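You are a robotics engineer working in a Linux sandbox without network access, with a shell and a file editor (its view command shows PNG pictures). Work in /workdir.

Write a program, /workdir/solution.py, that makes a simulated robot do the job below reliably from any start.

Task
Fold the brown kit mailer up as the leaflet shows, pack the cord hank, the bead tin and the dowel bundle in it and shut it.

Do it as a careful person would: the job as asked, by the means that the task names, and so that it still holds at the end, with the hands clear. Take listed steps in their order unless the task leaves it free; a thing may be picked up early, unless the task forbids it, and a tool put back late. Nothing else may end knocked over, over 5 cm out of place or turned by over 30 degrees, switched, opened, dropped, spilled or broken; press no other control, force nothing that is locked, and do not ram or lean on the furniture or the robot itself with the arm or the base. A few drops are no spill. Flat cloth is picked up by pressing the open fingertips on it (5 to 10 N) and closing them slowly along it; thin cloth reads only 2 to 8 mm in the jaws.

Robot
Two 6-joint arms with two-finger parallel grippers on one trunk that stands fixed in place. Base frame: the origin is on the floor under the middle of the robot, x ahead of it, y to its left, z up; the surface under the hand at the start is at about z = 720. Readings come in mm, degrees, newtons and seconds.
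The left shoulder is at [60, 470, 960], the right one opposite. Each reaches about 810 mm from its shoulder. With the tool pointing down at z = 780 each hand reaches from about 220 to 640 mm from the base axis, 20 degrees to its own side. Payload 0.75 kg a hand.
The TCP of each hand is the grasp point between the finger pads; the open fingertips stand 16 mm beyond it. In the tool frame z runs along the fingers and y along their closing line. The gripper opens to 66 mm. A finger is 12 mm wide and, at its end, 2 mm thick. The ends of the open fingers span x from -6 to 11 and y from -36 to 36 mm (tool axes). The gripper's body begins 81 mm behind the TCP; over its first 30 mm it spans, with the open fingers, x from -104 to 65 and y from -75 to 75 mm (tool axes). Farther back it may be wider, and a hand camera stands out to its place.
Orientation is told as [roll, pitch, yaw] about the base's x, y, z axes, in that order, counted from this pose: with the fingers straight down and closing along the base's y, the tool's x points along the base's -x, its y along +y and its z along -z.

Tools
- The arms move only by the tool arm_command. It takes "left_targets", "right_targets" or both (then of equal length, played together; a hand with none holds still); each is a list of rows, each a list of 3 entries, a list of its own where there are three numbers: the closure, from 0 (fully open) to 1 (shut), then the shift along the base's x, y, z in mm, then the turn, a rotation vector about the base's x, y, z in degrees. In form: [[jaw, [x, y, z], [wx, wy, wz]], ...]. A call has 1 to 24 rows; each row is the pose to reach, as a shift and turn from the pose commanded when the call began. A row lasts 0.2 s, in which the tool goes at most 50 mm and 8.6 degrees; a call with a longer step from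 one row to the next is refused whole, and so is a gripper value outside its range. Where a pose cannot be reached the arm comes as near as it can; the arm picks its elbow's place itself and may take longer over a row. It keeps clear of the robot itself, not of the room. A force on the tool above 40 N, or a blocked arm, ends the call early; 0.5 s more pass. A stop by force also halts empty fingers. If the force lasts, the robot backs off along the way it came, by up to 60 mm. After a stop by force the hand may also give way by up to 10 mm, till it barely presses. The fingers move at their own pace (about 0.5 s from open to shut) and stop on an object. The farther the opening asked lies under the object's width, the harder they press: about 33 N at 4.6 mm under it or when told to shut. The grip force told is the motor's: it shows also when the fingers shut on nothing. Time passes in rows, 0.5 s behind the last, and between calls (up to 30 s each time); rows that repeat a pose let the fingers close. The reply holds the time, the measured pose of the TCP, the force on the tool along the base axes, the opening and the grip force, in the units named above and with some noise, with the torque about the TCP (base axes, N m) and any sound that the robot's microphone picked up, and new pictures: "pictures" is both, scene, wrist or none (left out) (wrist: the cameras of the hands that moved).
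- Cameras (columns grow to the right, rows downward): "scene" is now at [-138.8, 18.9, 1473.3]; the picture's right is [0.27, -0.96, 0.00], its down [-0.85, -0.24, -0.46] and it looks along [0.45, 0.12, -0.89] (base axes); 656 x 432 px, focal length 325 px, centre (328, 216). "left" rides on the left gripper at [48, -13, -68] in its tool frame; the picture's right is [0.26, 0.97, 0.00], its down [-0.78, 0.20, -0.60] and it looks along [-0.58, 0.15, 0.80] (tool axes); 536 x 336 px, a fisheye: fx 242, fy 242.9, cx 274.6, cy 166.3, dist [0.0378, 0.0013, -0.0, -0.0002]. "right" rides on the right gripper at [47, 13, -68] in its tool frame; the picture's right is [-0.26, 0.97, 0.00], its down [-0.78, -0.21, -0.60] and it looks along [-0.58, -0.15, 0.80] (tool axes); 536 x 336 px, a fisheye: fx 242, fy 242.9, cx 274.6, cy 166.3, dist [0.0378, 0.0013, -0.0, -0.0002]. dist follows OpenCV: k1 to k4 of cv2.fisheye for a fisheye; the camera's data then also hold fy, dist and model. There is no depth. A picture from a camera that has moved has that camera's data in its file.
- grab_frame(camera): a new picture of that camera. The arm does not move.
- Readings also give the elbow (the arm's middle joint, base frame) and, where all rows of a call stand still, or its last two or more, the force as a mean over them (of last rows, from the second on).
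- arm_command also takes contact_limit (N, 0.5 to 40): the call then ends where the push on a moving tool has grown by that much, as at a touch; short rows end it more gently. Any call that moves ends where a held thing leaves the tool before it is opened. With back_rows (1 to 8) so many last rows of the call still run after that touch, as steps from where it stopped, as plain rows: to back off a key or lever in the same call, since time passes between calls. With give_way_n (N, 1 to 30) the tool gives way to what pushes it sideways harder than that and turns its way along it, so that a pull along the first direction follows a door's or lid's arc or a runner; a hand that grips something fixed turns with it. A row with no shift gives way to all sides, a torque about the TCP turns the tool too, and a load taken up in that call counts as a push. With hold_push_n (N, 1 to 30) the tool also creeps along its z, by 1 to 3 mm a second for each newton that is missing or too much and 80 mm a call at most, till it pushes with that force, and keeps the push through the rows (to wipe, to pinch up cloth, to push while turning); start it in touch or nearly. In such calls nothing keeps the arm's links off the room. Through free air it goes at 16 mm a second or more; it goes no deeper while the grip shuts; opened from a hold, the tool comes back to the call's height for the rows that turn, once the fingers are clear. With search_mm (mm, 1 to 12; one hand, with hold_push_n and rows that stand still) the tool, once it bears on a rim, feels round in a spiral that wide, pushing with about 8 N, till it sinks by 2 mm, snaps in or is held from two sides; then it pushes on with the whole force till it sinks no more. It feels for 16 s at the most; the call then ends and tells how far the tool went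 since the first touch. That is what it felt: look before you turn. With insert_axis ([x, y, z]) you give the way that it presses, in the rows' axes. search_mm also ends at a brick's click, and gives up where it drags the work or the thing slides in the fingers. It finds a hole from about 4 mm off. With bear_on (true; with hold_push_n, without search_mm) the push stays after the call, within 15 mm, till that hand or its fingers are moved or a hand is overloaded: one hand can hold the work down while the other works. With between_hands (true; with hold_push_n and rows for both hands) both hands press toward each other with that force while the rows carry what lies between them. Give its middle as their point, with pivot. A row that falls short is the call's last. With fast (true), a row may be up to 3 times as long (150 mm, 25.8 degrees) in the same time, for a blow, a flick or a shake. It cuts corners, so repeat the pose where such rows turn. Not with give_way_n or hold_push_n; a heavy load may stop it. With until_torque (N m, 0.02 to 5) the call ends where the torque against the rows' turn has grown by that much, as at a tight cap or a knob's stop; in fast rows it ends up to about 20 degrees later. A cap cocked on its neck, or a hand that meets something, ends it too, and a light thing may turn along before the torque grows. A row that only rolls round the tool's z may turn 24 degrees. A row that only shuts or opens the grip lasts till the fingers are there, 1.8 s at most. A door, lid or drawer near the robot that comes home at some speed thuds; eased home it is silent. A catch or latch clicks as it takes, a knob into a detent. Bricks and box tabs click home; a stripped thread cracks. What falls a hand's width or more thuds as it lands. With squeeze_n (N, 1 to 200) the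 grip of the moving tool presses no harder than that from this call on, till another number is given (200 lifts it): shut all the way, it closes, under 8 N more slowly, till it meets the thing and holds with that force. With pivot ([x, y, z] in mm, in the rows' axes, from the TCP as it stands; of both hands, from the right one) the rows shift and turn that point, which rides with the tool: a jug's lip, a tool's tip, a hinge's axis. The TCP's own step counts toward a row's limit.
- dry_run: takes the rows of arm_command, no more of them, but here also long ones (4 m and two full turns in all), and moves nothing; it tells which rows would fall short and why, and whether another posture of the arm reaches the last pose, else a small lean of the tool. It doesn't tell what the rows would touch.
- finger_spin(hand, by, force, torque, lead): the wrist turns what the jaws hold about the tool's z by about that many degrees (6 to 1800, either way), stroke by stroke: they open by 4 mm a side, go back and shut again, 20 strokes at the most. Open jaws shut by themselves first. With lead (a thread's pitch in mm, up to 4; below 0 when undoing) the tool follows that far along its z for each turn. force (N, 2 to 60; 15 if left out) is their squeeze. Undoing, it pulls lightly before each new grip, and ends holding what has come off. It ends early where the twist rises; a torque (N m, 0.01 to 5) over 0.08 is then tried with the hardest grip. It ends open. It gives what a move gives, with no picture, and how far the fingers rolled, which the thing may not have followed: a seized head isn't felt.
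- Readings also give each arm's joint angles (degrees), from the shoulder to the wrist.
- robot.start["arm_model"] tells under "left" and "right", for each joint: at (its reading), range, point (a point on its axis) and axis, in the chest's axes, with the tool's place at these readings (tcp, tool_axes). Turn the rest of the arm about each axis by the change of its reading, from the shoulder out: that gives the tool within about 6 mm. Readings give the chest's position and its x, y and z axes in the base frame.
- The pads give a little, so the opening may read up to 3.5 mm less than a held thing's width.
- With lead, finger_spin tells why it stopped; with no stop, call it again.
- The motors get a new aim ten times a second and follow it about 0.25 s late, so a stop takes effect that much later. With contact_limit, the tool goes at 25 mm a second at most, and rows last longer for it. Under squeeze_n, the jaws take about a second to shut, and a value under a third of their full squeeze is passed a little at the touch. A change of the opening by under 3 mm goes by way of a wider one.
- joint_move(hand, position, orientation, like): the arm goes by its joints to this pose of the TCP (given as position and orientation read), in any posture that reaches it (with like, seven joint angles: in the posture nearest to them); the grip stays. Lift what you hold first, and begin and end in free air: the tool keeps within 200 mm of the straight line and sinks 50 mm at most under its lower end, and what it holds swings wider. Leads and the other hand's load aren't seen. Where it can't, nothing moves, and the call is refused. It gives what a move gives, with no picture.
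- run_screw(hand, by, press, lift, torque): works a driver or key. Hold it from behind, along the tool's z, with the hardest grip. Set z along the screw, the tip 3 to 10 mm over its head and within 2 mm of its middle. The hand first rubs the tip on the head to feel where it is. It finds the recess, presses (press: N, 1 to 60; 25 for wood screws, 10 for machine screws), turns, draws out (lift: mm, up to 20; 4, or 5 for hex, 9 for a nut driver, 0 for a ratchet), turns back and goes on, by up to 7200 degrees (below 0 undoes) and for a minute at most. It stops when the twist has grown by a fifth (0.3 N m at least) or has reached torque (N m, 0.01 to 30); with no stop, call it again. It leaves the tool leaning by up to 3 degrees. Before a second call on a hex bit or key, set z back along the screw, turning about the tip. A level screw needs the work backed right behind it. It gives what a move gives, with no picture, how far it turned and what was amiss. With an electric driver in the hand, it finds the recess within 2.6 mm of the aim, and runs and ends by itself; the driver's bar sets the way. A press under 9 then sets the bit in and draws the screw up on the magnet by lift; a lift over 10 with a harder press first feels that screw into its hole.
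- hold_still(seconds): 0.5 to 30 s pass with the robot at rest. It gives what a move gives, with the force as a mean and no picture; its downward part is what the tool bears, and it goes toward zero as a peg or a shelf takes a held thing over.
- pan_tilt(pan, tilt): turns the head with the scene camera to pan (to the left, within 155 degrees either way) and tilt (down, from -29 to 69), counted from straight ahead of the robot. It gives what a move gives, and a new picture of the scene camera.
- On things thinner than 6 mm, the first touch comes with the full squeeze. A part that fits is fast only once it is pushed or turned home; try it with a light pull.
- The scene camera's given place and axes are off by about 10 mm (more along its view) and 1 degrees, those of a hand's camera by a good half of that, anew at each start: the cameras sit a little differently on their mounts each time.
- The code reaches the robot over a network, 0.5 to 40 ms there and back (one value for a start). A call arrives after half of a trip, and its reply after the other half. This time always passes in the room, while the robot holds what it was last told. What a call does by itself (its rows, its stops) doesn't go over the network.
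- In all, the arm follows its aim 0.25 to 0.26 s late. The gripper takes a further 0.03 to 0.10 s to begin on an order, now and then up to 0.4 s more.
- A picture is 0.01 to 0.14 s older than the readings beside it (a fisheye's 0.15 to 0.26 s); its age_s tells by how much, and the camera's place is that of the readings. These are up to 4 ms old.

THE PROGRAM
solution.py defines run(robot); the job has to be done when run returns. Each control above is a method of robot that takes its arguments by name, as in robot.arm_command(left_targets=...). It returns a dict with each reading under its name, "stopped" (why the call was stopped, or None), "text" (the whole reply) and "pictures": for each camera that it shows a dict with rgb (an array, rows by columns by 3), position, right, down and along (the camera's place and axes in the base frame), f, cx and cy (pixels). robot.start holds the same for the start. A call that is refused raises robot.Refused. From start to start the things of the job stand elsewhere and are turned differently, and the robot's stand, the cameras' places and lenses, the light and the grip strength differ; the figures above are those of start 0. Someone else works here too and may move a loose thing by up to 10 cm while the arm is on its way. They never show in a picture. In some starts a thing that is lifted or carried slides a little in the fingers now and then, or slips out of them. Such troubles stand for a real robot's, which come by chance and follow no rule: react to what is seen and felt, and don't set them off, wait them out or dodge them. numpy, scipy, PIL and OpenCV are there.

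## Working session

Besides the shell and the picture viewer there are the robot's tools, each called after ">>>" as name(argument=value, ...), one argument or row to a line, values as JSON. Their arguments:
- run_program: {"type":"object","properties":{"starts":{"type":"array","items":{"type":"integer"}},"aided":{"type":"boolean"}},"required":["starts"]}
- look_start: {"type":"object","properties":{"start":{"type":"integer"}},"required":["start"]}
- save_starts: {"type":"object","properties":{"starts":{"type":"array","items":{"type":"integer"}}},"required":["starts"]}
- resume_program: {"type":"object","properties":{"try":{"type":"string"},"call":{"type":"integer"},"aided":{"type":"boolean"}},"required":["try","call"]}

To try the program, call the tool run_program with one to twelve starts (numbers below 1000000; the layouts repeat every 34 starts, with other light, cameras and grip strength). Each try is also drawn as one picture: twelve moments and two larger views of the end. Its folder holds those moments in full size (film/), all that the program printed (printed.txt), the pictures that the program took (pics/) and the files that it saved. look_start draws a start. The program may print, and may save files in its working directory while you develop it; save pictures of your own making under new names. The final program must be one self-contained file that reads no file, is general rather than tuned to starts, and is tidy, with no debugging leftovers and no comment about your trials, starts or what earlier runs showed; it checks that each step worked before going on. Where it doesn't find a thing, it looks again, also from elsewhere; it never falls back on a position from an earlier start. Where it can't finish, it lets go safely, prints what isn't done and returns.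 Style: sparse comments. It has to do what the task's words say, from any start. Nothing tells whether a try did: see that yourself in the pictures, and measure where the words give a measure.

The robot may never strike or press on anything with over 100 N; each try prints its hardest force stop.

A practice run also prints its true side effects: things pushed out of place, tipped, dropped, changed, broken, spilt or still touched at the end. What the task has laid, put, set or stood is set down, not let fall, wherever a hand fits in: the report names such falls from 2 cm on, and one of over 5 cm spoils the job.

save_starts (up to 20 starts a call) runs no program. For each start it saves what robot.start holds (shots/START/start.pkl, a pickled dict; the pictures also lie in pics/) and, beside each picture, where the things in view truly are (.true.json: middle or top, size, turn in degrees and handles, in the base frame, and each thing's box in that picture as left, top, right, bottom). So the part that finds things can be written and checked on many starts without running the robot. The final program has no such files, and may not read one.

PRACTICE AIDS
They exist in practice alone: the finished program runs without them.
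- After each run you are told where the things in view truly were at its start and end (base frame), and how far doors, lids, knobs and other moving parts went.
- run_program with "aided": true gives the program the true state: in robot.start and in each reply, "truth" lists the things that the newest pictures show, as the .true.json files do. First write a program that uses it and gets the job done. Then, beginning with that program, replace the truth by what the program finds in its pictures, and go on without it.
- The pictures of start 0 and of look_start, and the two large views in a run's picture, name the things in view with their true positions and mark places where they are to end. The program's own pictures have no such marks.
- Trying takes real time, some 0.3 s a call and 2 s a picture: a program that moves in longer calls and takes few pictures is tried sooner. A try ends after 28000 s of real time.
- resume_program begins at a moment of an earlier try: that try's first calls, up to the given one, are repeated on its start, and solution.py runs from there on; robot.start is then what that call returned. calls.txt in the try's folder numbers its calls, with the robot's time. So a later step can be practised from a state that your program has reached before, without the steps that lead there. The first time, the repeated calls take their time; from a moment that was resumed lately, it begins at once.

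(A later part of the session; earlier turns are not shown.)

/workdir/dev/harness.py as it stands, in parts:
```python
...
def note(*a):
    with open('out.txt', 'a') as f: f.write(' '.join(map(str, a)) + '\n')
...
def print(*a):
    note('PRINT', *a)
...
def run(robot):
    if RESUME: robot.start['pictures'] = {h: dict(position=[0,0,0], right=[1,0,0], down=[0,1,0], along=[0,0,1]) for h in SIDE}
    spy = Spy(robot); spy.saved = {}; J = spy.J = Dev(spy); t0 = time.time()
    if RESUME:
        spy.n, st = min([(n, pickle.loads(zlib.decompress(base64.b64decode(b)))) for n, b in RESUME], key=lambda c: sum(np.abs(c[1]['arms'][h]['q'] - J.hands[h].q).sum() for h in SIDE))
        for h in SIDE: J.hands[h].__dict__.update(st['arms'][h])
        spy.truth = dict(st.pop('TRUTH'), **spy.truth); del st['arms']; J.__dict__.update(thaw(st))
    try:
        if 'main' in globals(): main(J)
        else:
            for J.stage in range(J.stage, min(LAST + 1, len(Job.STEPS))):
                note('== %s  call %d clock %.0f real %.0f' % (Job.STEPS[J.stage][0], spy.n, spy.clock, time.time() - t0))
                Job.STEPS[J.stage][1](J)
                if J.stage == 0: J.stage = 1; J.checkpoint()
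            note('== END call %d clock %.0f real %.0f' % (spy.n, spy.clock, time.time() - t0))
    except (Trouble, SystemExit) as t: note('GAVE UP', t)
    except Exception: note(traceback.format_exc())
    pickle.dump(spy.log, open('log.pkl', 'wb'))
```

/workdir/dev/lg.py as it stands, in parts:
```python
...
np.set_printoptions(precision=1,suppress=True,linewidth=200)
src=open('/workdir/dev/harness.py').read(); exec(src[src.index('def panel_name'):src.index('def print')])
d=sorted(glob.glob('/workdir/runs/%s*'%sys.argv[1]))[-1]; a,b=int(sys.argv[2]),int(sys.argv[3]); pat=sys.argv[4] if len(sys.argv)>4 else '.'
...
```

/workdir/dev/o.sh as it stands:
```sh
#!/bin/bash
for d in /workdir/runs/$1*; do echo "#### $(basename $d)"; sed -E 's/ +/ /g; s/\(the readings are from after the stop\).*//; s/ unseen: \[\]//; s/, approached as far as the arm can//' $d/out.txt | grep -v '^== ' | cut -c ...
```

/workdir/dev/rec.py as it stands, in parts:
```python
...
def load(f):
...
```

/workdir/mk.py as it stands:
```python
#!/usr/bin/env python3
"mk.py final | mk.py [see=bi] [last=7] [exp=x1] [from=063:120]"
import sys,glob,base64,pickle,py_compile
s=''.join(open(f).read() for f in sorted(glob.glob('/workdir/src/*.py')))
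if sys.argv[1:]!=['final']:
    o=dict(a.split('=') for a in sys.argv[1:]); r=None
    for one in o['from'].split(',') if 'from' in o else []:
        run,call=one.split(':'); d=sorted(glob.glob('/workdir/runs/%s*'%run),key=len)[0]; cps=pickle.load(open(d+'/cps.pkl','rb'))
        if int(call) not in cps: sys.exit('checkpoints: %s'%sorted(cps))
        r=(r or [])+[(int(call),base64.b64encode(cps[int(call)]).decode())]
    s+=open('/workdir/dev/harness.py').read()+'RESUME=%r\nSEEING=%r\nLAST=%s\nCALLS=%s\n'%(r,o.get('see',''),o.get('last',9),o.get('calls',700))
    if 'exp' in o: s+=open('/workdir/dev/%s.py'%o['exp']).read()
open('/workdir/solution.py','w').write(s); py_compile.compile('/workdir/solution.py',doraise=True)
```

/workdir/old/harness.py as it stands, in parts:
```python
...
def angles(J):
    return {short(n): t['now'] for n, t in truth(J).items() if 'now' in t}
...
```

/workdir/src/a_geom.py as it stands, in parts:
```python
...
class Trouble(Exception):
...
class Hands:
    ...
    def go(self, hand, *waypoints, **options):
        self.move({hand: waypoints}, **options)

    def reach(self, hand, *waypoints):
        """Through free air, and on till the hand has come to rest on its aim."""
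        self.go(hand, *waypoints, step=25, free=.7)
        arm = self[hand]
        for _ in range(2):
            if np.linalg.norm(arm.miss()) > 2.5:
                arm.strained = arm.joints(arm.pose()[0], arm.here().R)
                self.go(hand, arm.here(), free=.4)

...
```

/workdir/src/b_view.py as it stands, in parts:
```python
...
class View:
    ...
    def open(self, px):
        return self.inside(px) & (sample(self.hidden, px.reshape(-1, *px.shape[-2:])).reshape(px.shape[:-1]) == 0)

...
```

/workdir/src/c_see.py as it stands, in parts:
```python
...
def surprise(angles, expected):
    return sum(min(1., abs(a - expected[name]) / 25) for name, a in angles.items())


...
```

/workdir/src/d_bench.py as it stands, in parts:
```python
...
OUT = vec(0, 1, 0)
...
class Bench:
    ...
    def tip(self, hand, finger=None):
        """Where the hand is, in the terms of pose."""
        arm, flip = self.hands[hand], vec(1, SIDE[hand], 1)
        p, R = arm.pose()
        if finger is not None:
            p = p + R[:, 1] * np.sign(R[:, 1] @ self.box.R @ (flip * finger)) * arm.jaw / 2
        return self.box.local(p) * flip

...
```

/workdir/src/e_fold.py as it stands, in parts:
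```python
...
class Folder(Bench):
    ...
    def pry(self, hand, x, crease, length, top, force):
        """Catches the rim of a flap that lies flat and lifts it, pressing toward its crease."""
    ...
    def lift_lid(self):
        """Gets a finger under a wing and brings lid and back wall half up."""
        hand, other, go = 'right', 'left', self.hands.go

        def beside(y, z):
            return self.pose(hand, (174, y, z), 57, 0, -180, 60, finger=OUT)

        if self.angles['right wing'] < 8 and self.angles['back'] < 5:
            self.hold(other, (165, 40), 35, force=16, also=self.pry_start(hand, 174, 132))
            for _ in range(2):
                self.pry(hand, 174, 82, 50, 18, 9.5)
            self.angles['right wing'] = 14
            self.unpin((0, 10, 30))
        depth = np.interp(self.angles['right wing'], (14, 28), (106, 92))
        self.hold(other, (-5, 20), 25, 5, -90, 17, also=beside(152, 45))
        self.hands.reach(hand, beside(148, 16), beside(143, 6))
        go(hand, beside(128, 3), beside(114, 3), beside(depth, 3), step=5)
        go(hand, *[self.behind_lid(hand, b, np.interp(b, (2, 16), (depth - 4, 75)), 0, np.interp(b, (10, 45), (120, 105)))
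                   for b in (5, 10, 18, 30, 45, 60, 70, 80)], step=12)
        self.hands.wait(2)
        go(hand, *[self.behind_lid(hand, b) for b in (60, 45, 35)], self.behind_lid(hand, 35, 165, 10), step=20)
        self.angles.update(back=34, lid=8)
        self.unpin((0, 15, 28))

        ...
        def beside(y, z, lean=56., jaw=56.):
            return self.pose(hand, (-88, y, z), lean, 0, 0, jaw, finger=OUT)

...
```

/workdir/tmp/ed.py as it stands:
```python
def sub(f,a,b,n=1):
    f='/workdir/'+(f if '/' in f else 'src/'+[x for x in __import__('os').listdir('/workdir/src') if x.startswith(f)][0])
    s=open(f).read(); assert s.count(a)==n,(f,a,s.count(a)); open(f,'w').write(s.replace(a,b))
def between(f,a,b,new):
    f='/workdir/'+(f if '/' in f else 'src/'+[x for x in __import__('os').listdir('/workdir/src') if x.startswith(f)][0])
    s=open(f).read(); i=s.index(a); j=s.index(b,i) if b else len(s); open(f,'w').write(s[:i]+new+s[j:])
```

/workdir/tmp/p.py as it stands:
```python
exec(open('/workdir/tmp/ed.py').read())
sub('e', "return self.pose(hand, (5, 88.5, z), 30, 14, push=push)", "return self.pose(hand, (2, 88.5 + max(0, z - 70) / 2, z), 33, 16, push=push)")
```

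```bash
cd /workdir; dev/o.sh 080 220
```

```text
#### 080_start1
calibrated [385.3 -0.7 31.9] shift [ 6.3 0.3 -0.1]
 20 search 6 bead 0.92 [-1. -1. 82.] cord 0.78 [ -2. 2. 182.] dowe 0.77 [ 4. -0. -1.]
 30 seen [373. -4. 11.] s0.81 
Traceback (most recent call last):
 File "solution.py", line 2001, in run
 Job.STEPS[J.stage][1](J)
 ~~~~~~~~~~~~~~~~~~~~~^^^
 File "solution.py", line 1827, in raise_walls
 self.slide_to(self.stands[0])
 ~~~~~~~~~~~~~^^^^^^^^^^^^^^^^
 File "solution.py", line 1782, in slide_to
 self.attempt(what, lambda: off() < 1, lambda: slide(goal), (), 2)
 ~~~~~~~~~~~~^^^^^^^^^^^^^^^^^^^^^^^^^^^^^^^^^^^^^^^^^^^^^^^^^^^^^
 File "solution.py", line 1764, in attempt
 self.try_once(what, act, panels)
 ~~~~~~~~~~~~~^^^^^^^^^^^^^^^^^^^
 File "solution.py", line 1759, in try_once
 self.observe(*panels)
 ~~~~~~~~~~~~^^^^^^^^^
 File "solution.py", line 1965, in observe
 views = Job.observe(s, *changed)
 File "solution.py", line 1081, in observe
 self.box, self.angles = self.fit(views, changed)
 ~~~~~~~~^^^^^^^^^^^^^^^^
 File "solution.py", line 1959, in fit
 t0 = time.process_time(); box, angles = Job.fit(s, views, changed); t0 = time.process_time() - t0
 ~~~~~~~^^^^^^^^^^^^^^^^^^^
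 File "solution.py", line 1087, in fit
 guesses = [self.angles] + [self.seen] * (surprise(self.seen, self.angles) > .6)
 ~~~~~~~~~~~~^~~~~~~~~~~~~~~~~~~~~~~~~~~~~~~~~~~~~~~~~
TypeError: can't multiply sequence by non-int of type 'numpy.bool'

#### 080_start10
calibrated [303. 34.3 -11.8] shift [ 0. -1.7 0.2]
 21 search 6 bead 0.80 [ -1. 2. -42.] cord 0.72 [-1. 6. 4.] dowe 0.83 [ -1. 1. 181.]
 22 locate dowel bundle [ 496. -253. 156.] [ 499. -255.7 -24.8]
 34 locate cord hank [491. 155. 3.] [494. 152.3 1.2]
 56 seen [308. 25. -2.] s0.89 
Traceback (most recent call last):
 File "solution.py", line 2001, in run
 Job.STEPS[J.stage][1](J)
 ~~~~~~~~~~~~~~~~~~~~~^^^
 File "solution.py", line 1828, in raise_walls
 self.ensure('lift the lid', self.within(25, 100, 'back'), self.lift_lid, 'back', 'lid', 'right wing', tries=7)
 ~~~~~~~~~~~^^^^^^^^^^^^^^^^^^^^^^^^^^^^^^^^^^^^^^^^^^^^^^^^^^^^^^^^^^^^^^^^^^^^^^^^^^^^^^^^^^^^^^^^^^^^^^^^^^^
 File "solution.py", line 1768, in ensure
 if not self.attempt(what, done, act, panels, tries):
 ~~~~~~~~~~~~^^^^^^^^^^^^^^^^^^^^^^^^^^^^^^^^
 File "solution.py", line 1764, in attempt
 self.try_once(what, act, panels)
 ~~~~~~~~~~~~~^^^^^^^^^^^^^^^^^^^
 File "solution.py", line 1759, in try_once
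 self.observe(*panels)
 ~~~~~~~~~~~~^^^^^^^^^
 File "solution.py", line 1965, in observe
 views = Job.observe(s, *changed)
 File "solution.py", line 1081, in observe
 self.box, self.angles = self.fit(views, changed)
 ~~~~~~~~^^^^^^^^^^^^^^^^
 File "solution.py", line 1959, in fit
 t0 = time.process_time(); box, angles = Job.fit(s, views, changed); t0 = time.process_time() - t0
 ~~~~~~~^^^^^^^^^^^^^^^^^^^
 File "solution.py", line 1087, in fit
 guesses = [self.angles] + [self.seen] * (surprise(self.seen, self.angles) > .6)
 ~~~~~~~~~~~~^~~~~~~~~~~~~~~~~~~~~~~~~~~~~~~~~~~~~~~~~
TypeError: can't multiply sequence by non-int of type 'numpy.bool'

#### 080_start12
calibrated [349.1 26. -9.5] shift [-1.9 3. -0.5]
 19 search 6 bead 0.94 [ -1. -1. -26.] cord 0.79 [-1. 2. -1.] dowe 0.86 [ -2. -1. 180.]
 20 locate dowel bundle [ 549. -200. 140.] [ 552.1 -201. -41.5]
 41 seen [349. 23. -2.] s0.92 
Traceback (most recent call last):
 File "solution.py", line 2001, in run
 Job.STEPS[J.stage][1](J)
 ~~~~~~~~~~~~~~~~~~~~~^^^
 File "solution.py", line 1828, in raise_walls
 self.ensure('lift the lid', self.within(25, 100, 'back'), self.lift_lid, 'back', 'lid', 'right wing', tries=7)
 ~~~~~~~~~~~^^^^^^^^^^^^^^^^^^^^^^^^^^^^^^^^^^^^^^^^^^^^^^^^^^^^^^^^^^^^^^^^^^^^^^^^^^^^^^^^^^^^^^^^^^^^^^^^^^^
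 File "solution.py", line 1768, in ensure
 if not self.attempt(what, done, act, panels, tries):
 ~~~~~~~~~~~~^^^^^^^^^^^^^^^^^^^^^^^^^^^^^^^^
 File "solution.py", line 1764, in attempt
 self.try_once(what, act, panels)
 ~~~~~~~~~~~~~^^^^^^^^^^^^^^^^^^^
 File "solution.py", line 1759, in try_once
 self.observe(*panels)
 ~~~~~~~~~~~~^^^^^^^^^
 File "solution.py", line 1965, in observe
 views = Job.observe(s, *changed)
 File "solution.py", line 1081, in observe
 self.box, self.angles = self.fit(views, changed)
 ~~~~~~~~^^^^^^^^^^^^^^^^
 File "solution.py", line 1959, in fit
 t0 = time.process_time(); box, angles = Job.fit(s, views, changed); t0 = time.process_time() - t0
 ~~~~~~~^^^^^^^^^^^^^^^^^^^
 File "solution.py", line 1087, in fit
 guesses = [self.angles] + [self.seen] * (surprise(self.seen, self.angles) > .6)
 ~~~~~~~~~~~~^~~~~~~~~~~~~~~~~~~~~~~~~~~~~~~~~~~~~~~~~
TypeError: can't multiply sequence by non-int of type 'numpy.bool'

#### 080_start2
calibrated [357.3 -28.8 15. ] shift [4.3 6.2 1. ]
 20 search 6 bead 0.87 [-6. 1. 6.] cord 0.83 [ -9. -2. 178.] dowe 0.82 [ 4. 0. -0.]
 21 locate dowel bundle [ 534. -215. 13.] [ 529.3 -213.8 13. ]
 33 locate cord hank [414. 275. 114.] [421.3 272.2 -64. ]
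 55 seen [354. -33. 4.] s0.91 
Traceback (most recent call last):
 File "solution.py", line 2001, in run
 Job.STEPS[J.stage][1](J)
 ~~~~~~~~~~~~~~~~~~~~~^^^
 File "solution.py", line 1827, in raise_walls
 self.slide_to(self.stands[0])
 ~~~~~~~~~~~~~^^^^^^^^^^^^^^^^
 File "solution.py", line 1782, in slide_to
 self.attempt(what, lambda: off() < 1, lambda: slide(goal), (), 2)
 ~~~~~~~~~~~~^^^^^^^^^^^^^^^^^^^^^^^^^^^^^^^^^^^^^^^^^^^^^^^^^^^^^
 File "solution.py", line 1764, in attempt
 self.try_once(what, act, panels)
 ~~~~~~~~~~~~~^^^^^^^^^^^^^^^^^^^
 File "solution.py", line 1759, in try_once
 self.observe(*panels)
 ~~~~~~~~~~~~^^^^^^^^^
 File "solution.py", line 1965, in observe
 views = Job.observe(s, *changed)
 File "solution.py", line 1081, in observe
 self.box, self.angles = self.fit(views, changed)
 ~~~~~~~~^^^^^^^^^^^^^^^^
 File "solution.py", line 1959, in fit
 t0 = time.process_time(); box, angles = Job.fit(s, views, changed); t0 = time.process_time() - t0
 ~~~~~~~^^^^^^^^^^^^^^^^^^^
 File "solution.py", line 1087, in fit
 guesses = [self.angles] + [self.seen] * (surprise(self.seen, self.angles) > .6)
 ~~~~~~~~~~~~^~~~~~~~~~~~~~~~~~~~~~~~~~~~~~~~~~~~~~~~~
TypeError: can't multiply sequence by non-int of type 'numpy.bool'

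#### 080_start3
calibrated [319. 97.6 11.6] shift [11. 0.6 -0.4]
 19 search 6 bead 0.94 [ -2. 0. -48.] cord 0.80 [ -4. 0. 181.] dowe 0.86 [ -1. 1. 180.]
 20 locate dowel bundle [ 387. -203. 44.] [ 389. -203.4 -136.4]
 39 seen [323. 27. 1.] s0.91 
 !! 65 ['lift_lid:1254', 'try_once:1755', 'attempt:1764'] ['stopped in row 8 (left hand): the force on the tool passed its limit at 40 N 
PRINT lift the lid: stopped in row 8 (left hand): the force on the tool passed its limit at 40 N 
Traceback (most recent call last):
 File "solution.py", line 2001, in run
 Job.STEPS[J.stage][1](J)
 ~~~~~~~~~~~~~~~~~~~~~^^^
 File "solution.py", line 1828, in raise_walls
 self.ensure('lift the lid', self.within(25, 100, 'back'), self.lift_lid, 'back', 'lid', 'right wing', tries=7)
 ~~~~~~~~~~~^^^^^^^^^^^^^^^^^^^^^^^^^^^^^^^^^^^^^^^^^^^^^^^^^^^^^^^^^^^^^^^^^^^^^^^^^^^^^^^^^^^^^^^^^^^^^^^^^^^
 File "solution.py", line 1768, in ensure
 if not self.attempt(what, done, act, panels, tries):
 ~~~~~~~~~~~~^^^^^^^^^^^^^^^^^^^^^^^^^^^^^^^^
 File "solution.py", line 1764, in attempt
 self.try_once(what, act, panels)
 ~~~~~~~~~~~~~^^^^^^^^^^^^^^^^^^^
 File "solution.py", line 1759, in try_once
 self.observe(*panels)
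 ~~~~~~~~~~~~^^^^^^^^^
 File "solution.py", line 1965, in observe
 views = Job.observe(s, *changed)
 File "solution.py", line 1081, in observe
 self.box, self.angles = self.fit(views, changed)
 ~~~~~~~~^^^^^^^^^^^^^^^^
 File "solution.py", line 1959, in fit
 t0 = time.process_time(); box, angles = Job.fit(s, views, changed); t0 = time.process_time() - t0
 ~~~~~~~^^^^^^^^^^^^^^^^^^^
 File "solution.py", line 1087, in fit
 guesses = [self.angles] + [self.seen] * (surprise(self.seen, self.angles) > .6)
 ~~~~~~~~~~~~^~~~~~~~~~~~~~~~~~~~~~~~~~~~~~~~~~~~~~~~~
TypeError: can't multiply sequence by non-int of type 'numpy.bool'

#### 080_start5
calibrated [309. 36.2 -2.6] shift [ 3. -2.8 -0.6]
 23 search 12 bead 0.88 [ -1. 1. 144.] cord 0.67 [ 1. -5. 2.] dowe 0.86 [ -3. 1. 180.]
 24 locate dowel bundle [ 460. -281. 94.] [ 464. -283.8 -86.6]
 67 seen [312. 37. 2.] s0.84 B=2(0) Lid=-3 rW=2(1)
Traceback (most recent call last):
 File "solution.py", line 2001, in run
 Job.STEPS[J.stage][1](J)
 ~~~~~~~~~~~~~~~~~~~~~^^^
 File "solution.py", line 1828, in raise_walls
 self.ensure('lift the lid', self.within(25, 100, 'back'), self.lift_lid, 'back', 'lid', 'right wing', tries=7)
 ~~~~~~~~~~~^^^^^^^^^^^^^^^^^^^^^^^^^^^^^^^^^^^^^^^^^^^^^^^^^^^^^^^^^^^^^^^^^^^^^^^^^^^^^^^^^^^^^^^^^^^^^^^^^^^
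 File "solution.py", line 1768, in ensure
 if not self.attempt(what, done, act, panels, tries):
 ~~~~~~~~~~~~^^^^^^^^^^^^^^^^^^^^^^^^^^^^^^^^
 File "solution.py", line 1764, in attempt
 self.try_once(what, act, panels)
 ~~~~~~~~~~~~~^^^^^^^^^^^^^^^^^^^
 File "solution.py", line 1759, in try_once
 self.observe(*panels)
 ~~~~~~~~~~~~^^^^^^^^^
 File "solution.py", line 1965, in observe
 views = Job.observe(s, *changed)
 File "solution.py", line 1081, in observe
 self.box, self.angles = self.fit(views, changed)
 ~~~~~~~~^^^^^^^^^^^^^^^^
 File "solution.py", line 1959, in fit
 t0 = time.process_time(); box, angles = Job.fit(s, views, changed); t0 = time.process_time() - t0
 ~~~~~~~^^^^^^^^^^^^^^^^^^^
 File "solution.py", line 1087, in fit
 guesses = [self.angles] + [self.seen] * (surprise(self.seen, self.angles) > .6)
 ~~~~~~~~~~~~^~~~~~~~~~~~~~~~~~~~~~~~~~~~~~~~~~~~~~~~~
TypeError: can't multiply sequence by non-int of type 'numpy.bool'

#### 080_start6
calibrated [326.6 -40.2 -19.8] shift [12.6 -4.2 -0.8]
 25 search 12 bead 0.61 [ 0. 1. -11.] cord 0.79 [-0. -2. 1.] dowe 0.85 [-6. 3. 1.]
 26 locate dowel bundle [ 503. -325. 64.] [ 507.6 -326.2 63.2]
 37 locate cord hank [518. 161. 171.] [518.6 159.8 172.2]
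 58 seen [334. -30. -3.] s0.82 
 !! 81 ['lift_lid:1255', 'try_once:1755', 'attempt:1764'] ['stopped in row 4 (left hand): the force on the tool passed its limit at 40 N 
PRINT lift the lid: stopped in row 4 (left hand): the force on the tool passed its limit at 40 N 
Traceback (most recent call last):
 File "solution.py", line 2001, in run
 Job.STEPS[J.stage][1](J)
 ~~~~~~~~~~~~~~~~~~~~~^^^
 File "solution.py", line 1828, in raise_walls
 self.ensure('lift the lid', self.within(25, 100, 'back'), self.lift_lid, 'back', 'lid', 'right wing', tries=7)
 ~~~~~~~~~~~^^^^^^^^^^^^^^^^^^^^^^^^^^^^^^^^^^^^^^^^^^^^^^^^^^^^^^^^^^^^^^^^^^^^^^^^^^^^^^^^^^^^^^^^^^^^^^^^^^^
 File "solution.py", line 1768, in ensure
 if not self.attempt(what, done, act, panels, tries):
 ~~~~~~~~~~~~^^^^^^^^^^^^^^^^^^^^^^^^^^^^^^^^
 File "solution.py", line 1764, in attempt
 self.try_once(what, act, panels)
 ~~~~~~~~~~~~~^^^^^^^^^^^^^^^^^^^
 File "solution.py", line 1759, in try_once
 self.observe(*panels)
 ~~~~~~~~~~~~^^^^^^^^^
 File "solution.py", line 1965, in observe
 views = Job.observe(s, *changed)
 File "solution.py", line 1081, in observe
 self.box, self.angles = self.fit(views, changed)
 ~~~~~~~~^^^^^^^^^^^^^^^^
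 File "solution.py", line 1959, in fit
 t0 = time.process_time(); box, angles = Job.fit(s, views, changed); t0 = time.process_time() - t0
 ~~~~~~~^^^^^^^^^^^^^^^^^^^
 File "solution.py", line 1087, in fit
 guesses = [self.angles] + [self.seen] * (surprise(self.seen, self.angles) > .6)
 ~~~~~~~~~~~~^~~~~~~~~~~~~~~~~~~~~~~~~~~~~~~~~~~~~~~~~
TypeError: can't multiply sequence by non-int of type 'numpy.bool'

#### 080_start8
calibrated [311.8 -14.2 -9.2] shift [ 1.8 -4.2 -0.2]
 21 search 6 bead 0.93 [ 3. 0. -68.] cord 0.90 [ 5. 2. 180.] dowe 0.90 [-4. -1. 0.]
 22 locate dowel bundle [ 431. -282. 140.] [ 436.8 -281.2 139.8]
 33 locate bead tin [412. 262. 0.] [411.8 262.8 67.8]
 54 seen [311. -13. -1.] s0.92 
Traceback (most recent call last):
 File "solution.py", line 2001, in run
 Job.STEPS[J.stage][1](J)
 ~~~~~~~~~~~~~~~~~~~~~^^^
 File "solution.py", line 1828, in raise_walls
 self.ensure('lift the lid', self.within(25, 100, 'back'), self.lift_lid, 'back', 'lid', 'right wing', tries=7)
 ~~~~~~~~~~~^^^^^^^^^^^^^^^^^^^^^^^^^^^^^^^^^^^^^^^^^^^^^^^^^^^^^^^^^^^^^^^^^^^^^^^^^^^^^^^^^^^^^^^^^^^^^^^^^^^
 File "solution.py", line 1768, in ensure
 if not self.attempt(what, done, act, panels, tries):
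 ~~~~~~~~~~~~^^^^^^^^^^^^^^^^^^^^^^^^^^^^^^^^
 File "solution.py", line 1764, in attempt
 self.try_once(what, act, panels)
 ~~~~~~~~~~~~~^^^^^^^^^^^^^^^^^^^
 File "solution.py", line 1759, in try_once
 self.observe(*panels)
 ~~~~~~~~~~~~^^^^^^^^^
 File "solution.py", line 1965, in observe
 views = Job.observe(s, *changed)
 File "solution.py", line 1081, in observe
 self.box, self.angles = self.fit(views, changed)
 ~~~~~~~~^^^^^^^^^^^^^^^^
 File "solution.py", line 1959, in fit
 t0 = time.process_time(); box, angles = Job.fit(s, views, changed); t0 = time.process_time() - t0
 ~~~~~~~^^^^^^^^^^^^^^^^^^^
 File "solution.py", line 1087, in fit
 guesses = [self.angles] + [self.seen] * (surprise(self.seen, self.angles) > .6)
 ~~~~~~~~~~~~^~~~~~~~~~~~~~~~~~~~~~~~~~~~~~~~~~~~~~~~~
TypeError: can't multiply sequence by non-int of type 'numpy.bool'
```

```bash
cd /workdir; python3 - <<'E'
exec(open('/workdir/tmp/ed.py').read())
sub('d_b',"guesses = [self.angles] + [self.seen] * (surprise(self.seen, self.angles) > .6)","guesses = [self.angles, self.seen] if surprise(self.seen, self.angles) > .6 else [self.angles]")
sub('dev/harness.py',"note(traceback.format_exc())","note('CRASH', ' / '.join(l.strip() for l in traceback.format_exc().split('\\n')[-8:] if '~~' not in l))")
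E
cat dev/lg.py; python3 dev/lg.py 080_start3 40 66 'rW|B' | cut -c1-250; python3 dev/lg.py 080_start6 70 82 'rW|B' | cut -c1-250
```

```text
#!/usr/bin/env python3
"lg.py run from to [angles regex]: call by call"
import sys,glob,pickle,re,numpy as np
np.set_printoptions(precision=1,suppress=True,linewidth=200)
src=open('/workdir/dev/harness.py').read(); exec(src[src.index('def panel_name'):src.index('def print')])
d=sorted(glob.glob('/workdir/runs/%s*'%sys.argv[1]))[-1]; a,b=int(sys.argv[2]),int(sys.argv[3]); pat=sys.argv[4] if len(sys.argv)>4 else '.'
for e in pickle.load(open(d+'/log.pkl','rb')):
    if not a<=e['n']<=b: continue
    s='%d %s'%(e['n'],'<'.join(w if i==0 or 1 else w for i,w in enumerate([w for w in e['where'] if not w.startswith(('reach','views','lift'))][:1])))
    for h,(p,aim,f,gap,moved) in e['tips'].items():
        if moved or e['k']=='hold_still': s+=' %s(%.0f %.0f %.1f)e(%.0f %.0f %.0f)f(%.0f %.0f %.0f)g%.0f'%(h[0].upper(),*p,*(p-aim),*f,gap)
    t=e['truth'].get('brown kit mailer')
    if t: s+=' box %d %d %d %d/%d'%(*t['centre'],t['yaw']+90,t['tilt'])
    for n,t in sorted(e['truth'].items()):
        k=short(panel_name(n)) if 'now' in t else ''.join(w[0] for w in n.split())
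        if 'now' in t and re.fullmatch(pat,k) and abs(t['now'])>.6: s+=' %s=%.0f'%(k,t['now'])
        elif 'now' not in t and pat!='.' and re.fullmatch(pat,k): s+=' %s=%s'%(k,(*map(int,t['centre']),int(t['yaw']),int(t['tilt'])))
    print(s,*[x for x in e['ex'] if x])
40 travel:1004 L(166 39 32.1)e(1 -1 0)f(-10 7 4)g0 R(174 -116 43.4)e(-0 -2 -2)f(-14 -12 1)g56 box 314 27 722 1/0
41 hold:1011 L(166 39 10.6)e(1 -1 1)f(-8 5 5)g0 box 314 27 722 1/0
42 hold:1012 L(165 40 1.6)e(0 -0 -1)f(8 -7 17)g0 box 314 27 722 1/0
43 pry:1199 R(176 -115 14.1)e(2 -1 2)f(-2 -2 4)g56 box 314 27 722 1/0
44 pry:1199 R(174 -116 8.5)e(0 -2 -3)f(1 -0 3)g56 box 314 27 722 1/0
45 pry:1199 R(175 -113 12.2)e(1 1 0)f(-6 -5 -2)g56 box 314 27 722 1/0
46 pry:1200 R(174 -113 2.1)e(-0 1 -1)f(-6 -6 12)g56 box 314 27 722 1/0
47 pry:1205 R(172 -101 2.3)e(-2 3 -0)f(-16 -22 6)g58 box 314 28 722 1/0
48 pry:1205 R(172 -100 2.1)e(0 0 -0)f(-17 -24 5)g58 box 314 28 722 1/0
49 pry:1212 R(176 -97 17.3)e(4 1 1)f(4 -5 -6)g57 box 316 27 722 2/0 rW=17
50 pry:1219 R(173 -111 23.8)e(1 1 -1)f(17 14 -3)g56 box 316 27 722 2/0 rW=2
51 pry:1199 R(175 -112 14.4)e(1 2 2)f(-1 -1 3)g56 box 316 27 722 2/0 rW=2
52 pry:1199 R(172 -114 9.2)e(-2 -0 -3)f(16 13 -7)g56 box 316 27 722 2/0 rW=2
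53 pry:1199 R(172 -114 9.5)e(-2 -0 -2)f(-6 -4 2)g56 box 316 27 722 2/0 rW=2
54 pry:1200 R(174 -115 2.0)e(-0 -0 -1)f(4 4 9)g56 box 316 27 722 2/0 rW=2
55 pry:1205 R(171 -99 2.2)e(-3 4 0)f(-13 -20 6)g57 box 316 27 722 2/0 rW=2
56 pry:1205 R(171 -99 2.1)e(-0 0 -0)f(-7 -15 6)g58 box 316 27 722 2/0 rW=2
57 pry:1212 R(173 -96 17.0)e(2 1 1)f(2 -7 -7)g57 box 316 26 722 3/0 rW=19
58 pry:1219 R(172 -109 23.3)e(0 1 -1)f(17 14 -4)g56 box 316 26 722 3/0 rW=4
59 unpin:1046 L(164 49 31.4)e(-1 -1 -2)f(9 -6 -7)g0 box 317 26 722 3/0 rW=4
60 travel:1004 L(94 37 54.6)e(99 17 23)f(10 -7 -6)g0 R(142 -106 60.7)e(-32 30 -9)f(15 8 -6)g60 box 317 26 722 3/0 rW=4
61 travel:1004 L(-6 19 31.8)e(-1 -1 -0)f(6 -8 -7)g0 R(175 -136 70.3)e(1 -0 0)f(12 4 -8)g60 box 317 26 722 3/0 rW=4
62 hold:1011 L(-5 20 9.2)e(0 -0 -1)f(-2 5 5)g0 box 317 26 722 3/0 rW=4
63 hold:1012 L(-4 20 3.8)e(1 -0 1)f(4 -6 18)g0 box 317 26 721 3/0 rW=4
64 try_once:1755 R(175 -127 29.7)e(1 -1 -1)f(-9 -5 5)g60 box 317 26 721 3/0 rW=4
65 try_once:1755 R(178 -110 25.1)e(4 -20 -3)f(7 4 -2)g60 box 317 27 721 4/0 rW=3 stopped in row 8 (left hand): the force on the tool passed its limit at 40 N (the readings are from after the stop); the commanded pose is now the measured one
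66 withdraw:1061 R(177 -161 72.1)e(-0 -5 -5)f(10 4 -8)g66 box 317 27 721 4/0 rW=3
70 pry:1205 R(169 -100 1.2)e(-5 4 0)f(-15 -20 8)g58 box 322 -24 722 -3/0 rW=1
71 pry:1205 R(169 -100 1.3)e(0 -0 -0)f(15 2 -6)g57 box 322 -24 722 -3/0 rW=1
72 pry:1212 R(170 -97 16.9)e(1 1 2)f(5 -4 -7)g57 box 323 -24 722 -3/0 rW=20
73 pry:1219 R(169 -112 24.4)e(1 0 1)f(12 9 -6)g56 box 323 -24 722 -3/0 rW=4
74 unpin:1046 L(165 50 33.2)e(-0 0 0)f(15 -11 -7)g0 box 323 -24 722 -3/0 rW=4
75 travel:1004 L(87 30 53.7)e(92 10 22)f(12 -9 -6)g0 R(135 -111 58.7)e(-39 25 -11)f(11 6 -6)g61 box 323 -24 722 -3/0 rW=4
76 travel:1004 L(-6 20 32.0)e(-1 -0 0)f(7 -8 -5)g0 R(173 -138 70.0)e(-1 -2 -0)f(8 2 -7)g61 box 323 -24 722 -3/0 rW=4
77 hold:1011 L(-6 20 10.1)e(-1 -0 0)f(-5 6 4)g0 box 323 -24 722 -3/0 rW=4
78 hold:1012 L(-5 19 4.3)e(-0 -1 1)f(-4 3 24)g0 box 323 -24 721 -3/0 rW=4
79 try_once:1755 R(172 -127 31.2)e(-2 -1 0)f(-7 -4 6)g61 box 323 -24 721 -3/0 rW=4
80 try_once:1755 R(184 -105 25.0)e(10 -15 -3)f(-8 -10 7)g61 box 325 -23 721 -1/0
81 try_once:1755 R(185 -98 33.5)e(142 -26 -73)f(1 1 2)g61 box 327 -22 721 1/0 rW=6 stopped in row 4 (left hand): the force on the tool passed its limit at 40 N (the readings are from after the stop); the commanded pose is now the measured one
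82 withdraw:1061 R(181 -148 78.9)e(-1 -4 -7)f(9 3 -7)g66 box 327 -22 721 1/0 rW=6
```

```bash
cd /workdir; python3 dev/lg.py 080_start12 46 68 'rW|B' | cut -c1-200; python3 - <<'E'
import pickle,glob,numpy as np
for f in sorted(glob.glob('/workdir/runs/07[678]*/log.pkl')+glob.glob('/workdir/runs/080*/log.pkl')):
    L=pickle.load(open(f,'rb')); out=[]; prev=None
    for e in L:
        w=[x.split(':')[0] for x in e['where']]
        t=e['truth'].get('brown kit mailer right lid wing'); b=e['truth'].get('brown kit mailer back wall')
        if 'lift_lid' in w and t:
            if w[0]=='lift' and 'pry' in w or (prev and 'pry' in prev[0] and w[0]=='lift'): out.append('%.0f>%.1f'%(prev[1],t['now']))
            prev=(w,t['now'])
        if 'observe' in w and prev and b: out.append('[B%.0f]'%b['now']); prev=None
    print(f[14:-8],*out)
E
```

```text
46 pry:1200 R(175 -115 1.4)e(1 -1 -2)f(12 9 10)g56 box 352 21 722 -2/0
47 pry:1205 R(171 -101 2.1)e(-3 2 1)f(-17 -23 8)g58 box 352 21 722 -2/0
48 pry:1205 R(171 -101 2.3)e(0 0 0)f(14 4 -7)g58 box 352 21 722 -2/0
49 pry:1212 R(172 -100 14.9)e(1 -1 -2)f(4 -7 -7)g58 box 352 21 722 -2/0 rW=15
50 pry:1219 R(171 -111 25.2)e(1 2 0)f(18 14 -5)g56 box 352 21 722 -2/0
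51 pry:1199 R(171 -115 8.1)e(-3 -1 -4)f(-13 -11 4)g56 box 352 21 722 -2/0
52 pry:1199 R(175 -113 12.5)e(1 1 1)f(-12 -10 3)g56 box 352 21 722 -2/0
53 pry:1200 R(175 -114 1.6)e(1 0 -1)f(13 11 9)g56 box 352 21 722 -2/0
54 pry:1205 R(171 -101 1.9)e(-3 2 0)f(-19 -25 8)g59 box 352 21 722 -2/0
55 pry:1205 R(171 -101 2.0)e(1 0 -0)f(19 9 -3)g59 box 352 21 722 -2/0
56 pry:1212 R(175 -96 20.6)e(4 2 4)f(3 -5 -6)g58 box 354 19 722 -1/0 rW=22
57 pry:1219 R(173 -113 27.0)e(2 -1 3)f(17 15 -5)g56 box 354 19 722 -1/0 rW=5
58 unpin:1046 L(164 48 32.4)e(-1 -2 -1)f(15 -8 -7)g0 box 354 19 722 -1/0 rW=5
59 travel:1004 L(94 29 54.6)e(99 9 23)f(12 -8 -7)g0 R(140 -103 63.5)e(-34 33 -7)f(15 10 -6)g60 box 354 19 722 -1/0 rW=5
60 travel:1004 L(-6 17 31.2)e(-1 -3 -1)f(7 -7 -7)g0 R(174 -134 70.5)e(0 1 0)f(11 5 -7)g60 box 354 19 722 -1/0 rW=5
61 hold:1011 L(-7 18 9.7)e(-2 -2 -0)f(-5 5 5)g0 box 354 19 722 -1/0 rW=5
62 hold:1012 L(-6 18 3.7)e(-1 -2 1)f(4 -5 19)g0 box 354 19 721 -1/0 rW=5
63 try_once:1755 R(173 -127 32.1)e(-1 -0 1)f(-9 -5 5)g60 box 354 19 721 -1/0 rW=5
64 try_once:1755 R(177 -94 26.5)e(3 -4 -2)f(-9 -7 5)g61 box 354 19 721 -1/0 B=1 rW=11
65 try_once:1755 R(54 -78 106.7)e(12 -6 0)f(10 5 -8)g61 box 354 20 721 -1/0 B=73 rW=10
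66 try_once:1755 L(-6 18 3.7)e(-1 -2 1)f(2 -2 22)g0 R(54 -78 106.5)e(11 -6 -0)f(10 5 -7)g61 box 354 20 721 -1/0 B=73 rW=10
67 try_once:1755 R(127 -151 69.4)e(3 1 0)f(9 4 -8)g60 box 354 20 721 -1/0 B=34 rW=10
68 unpin:1046 L(-4 33 31.5)e(1 -2 1)f(6 -7 -8)g0 box 354 20 721 -1/0 B=34 rW=10
076_start0 33>10.7 11>10.7 [B82]
076_start11 30>9.1 9>9.1 [B82]
076_start30 [B82]
076_start7 40>14.7 15>14.7 [B84]
077_start0 37>12.9 13>12.9 [B82]
077_start15 41>15.9 16>15.9
077_start23 34>11.8 12>11.8 [B84]
077_start30 35>12.1 12>12.1 [B83]
077_start32
077_start4 40>15.1 15>15.1 [B83]
078_start15 37>13.5 14>13.5 [B85]
078_start23 42>17.3 17>17.3 [B83]
078_start30 29>8.9 9>8.9 [B82]
078_start32 37>13.3 13>13.3
078_start4 38>21.9 22>21.9 [B83]
078_start9 44>19.0 19>19.0 [B82]
080_start1
080_start10 19>3.6 20>4.7 5>4.7
080_start12 15>0.4 22>4.6 5>4.6
080_start2
080_start3 17>1.7 19>3.8 4>3.8
080_start5 16>0.7 17>1.4 1>1.4 [B0] 20>5.6 26>9.4 9>9.4
080_start6 17>1.2 20>4.2 4>4.2
080_start8 15>0.0 15>0.4 0>0.4
```

```bash
cd /workdir; grep -l "lift the lid: a flap" runs/07[5-8]*/out.txt; python3 - <<'E'
import pickle,glob,numpy as np
for f in ['078_start30','078_start4','078_start9','077_start15']:
    L=pickle.load(open('/workdir/runs/%s/log.pkl'%f,'rb')); out=[]
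    for e in L:
        w=[x.split(':')[0] for x in e['where']]
        t=e['truth'].get('brown kit mailer right lid wing'); m=e['truth'].get('brown kit mailer')
        if 'lift_lid' in w and t and 'pry' in w:
            p=e['tips']['right'][0]; out.append('%d%s(%.0f %.0f)W%.0f b%d,%d,%d'%(e['n'],w[0][0],-p[1]+28-82,p[2],t['now'],*m['centre'][:2],m['yaw']+90))
    print(f,*out)
E
grep -n "pry(hand, 174" old/* runs/078_start4/*.py runs/079*/*.py 2>/dev/null | head; ls runs/078_start4 | grep -v pkl
```

```text
runs/075_start0/out.txt
runs/076_start30/out.txt
runs/077_start32/out.txt
runs/078_start23/out.txt
runs/078_start32/out.txt
runs/078_start4/out.txt
runs/078_start9/out.txt
078_start30 57r(60 13)W0 b310,21,-1 58p(60 2)W0 b309,21,-1 59p(49 3)W0 b309,22,-1 60p(49 3)W-0 b309,22,-1 61p(47 15)W14 b309,22,-1 62p(43 26)W29 b309,22,-1 63l(56 37)W9 b309,22,-1
078_start4 53r(63 10)W0 b344,-5,3 54r(60 13)W0 b344,-5,3 55r(59 12)W0 b344,-5,3 56p(60 2)W0 b344,-5,3 57p(52 3)W0 b344,-5,3 58p(52 3)W0 b344,-5,3 59p(49 20)W21 b344,-6,3 60p(15 32)W5 b344,-6,3 68r(60 12)W5 b344,-6,3 69p(59 2)W5 b344,-6,3 70p(50 3)W5 b345,-6,3 71p(49 3)W5 b345,-6,3 72p(39 29)W38 b346,-7,4 73l(61 28)W22 b346,-7,4
078_start9 44r(59 12)W0 b330,19,-1 45p(59 2)W0 b330,19,-1 46p(50 2)W0 b330,19,0 47p(50 2)W0 b330,19,0 48p(46 19)W20 b331,18,0 49p(17 29)W7 b331,18,0 57r(62 11)W7 b331,18,0 58p(61 2)W7 b331,18,0 59p(49 2)W7 b331,18,0 60p(49 2)W7 b331,18,0 61p(42 23)W33 b331,18,1 62p(37 30)W44 b331,18,1 63l(52 39)W19 b331,18,1
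077_start15 55r(60 12)W0 b304,-36,1 56p(60 2)W0 b304,-36,1 57p(53 2)W0 b304,-36,1 58p(53 2)W0 b304,-36,1 59p(50 18)W18 b304,-37,1 60p(41 35)W41 b304,-37,1 61l(58 41)W16 b304,-37,1
runs/078_start4/solution.py:924:            self.pry(hand, 174, 82, 50, 32, 9.5)
runs/079_start9/solution.py:925:                self.pry(hand, 174, 82, 50, 18, 9.5)
calls.txt
film
film.png
out.txt
pics
printed.txt
solution.py
```

```bash
cd /workdir; python3 - <<'E'
exec(open('/workdir/tmp/ed.py').read())
sub('e_f',"""            for _ in range(2):
                self.pry(hand, 174, 82, 50, 18, 9.5)""","""            for top in (22, 32):
                self.pry(hand, 174, 82, 50, top, 9.5)""")
sub('e_f',"if self.angles['right wing'] < 8 and self.angles['back'] < 5:","if self.angles['right wing'] < 10 and self.angles['back'] < 8:")
sub('e_f',"""        go(hand, beside(128, 3), beside(114, 3), beside(depth, 3), step=5)
""","""        go(hand, beside(128, 3), beside(114, 3), beside(depth, 3), step=5)
        if self.tip(hand, OUT)[1] > 121:
            raise Trouble('the finger did not get under the wing')
""")
E
./mk.py
```

```text
(no output)
```

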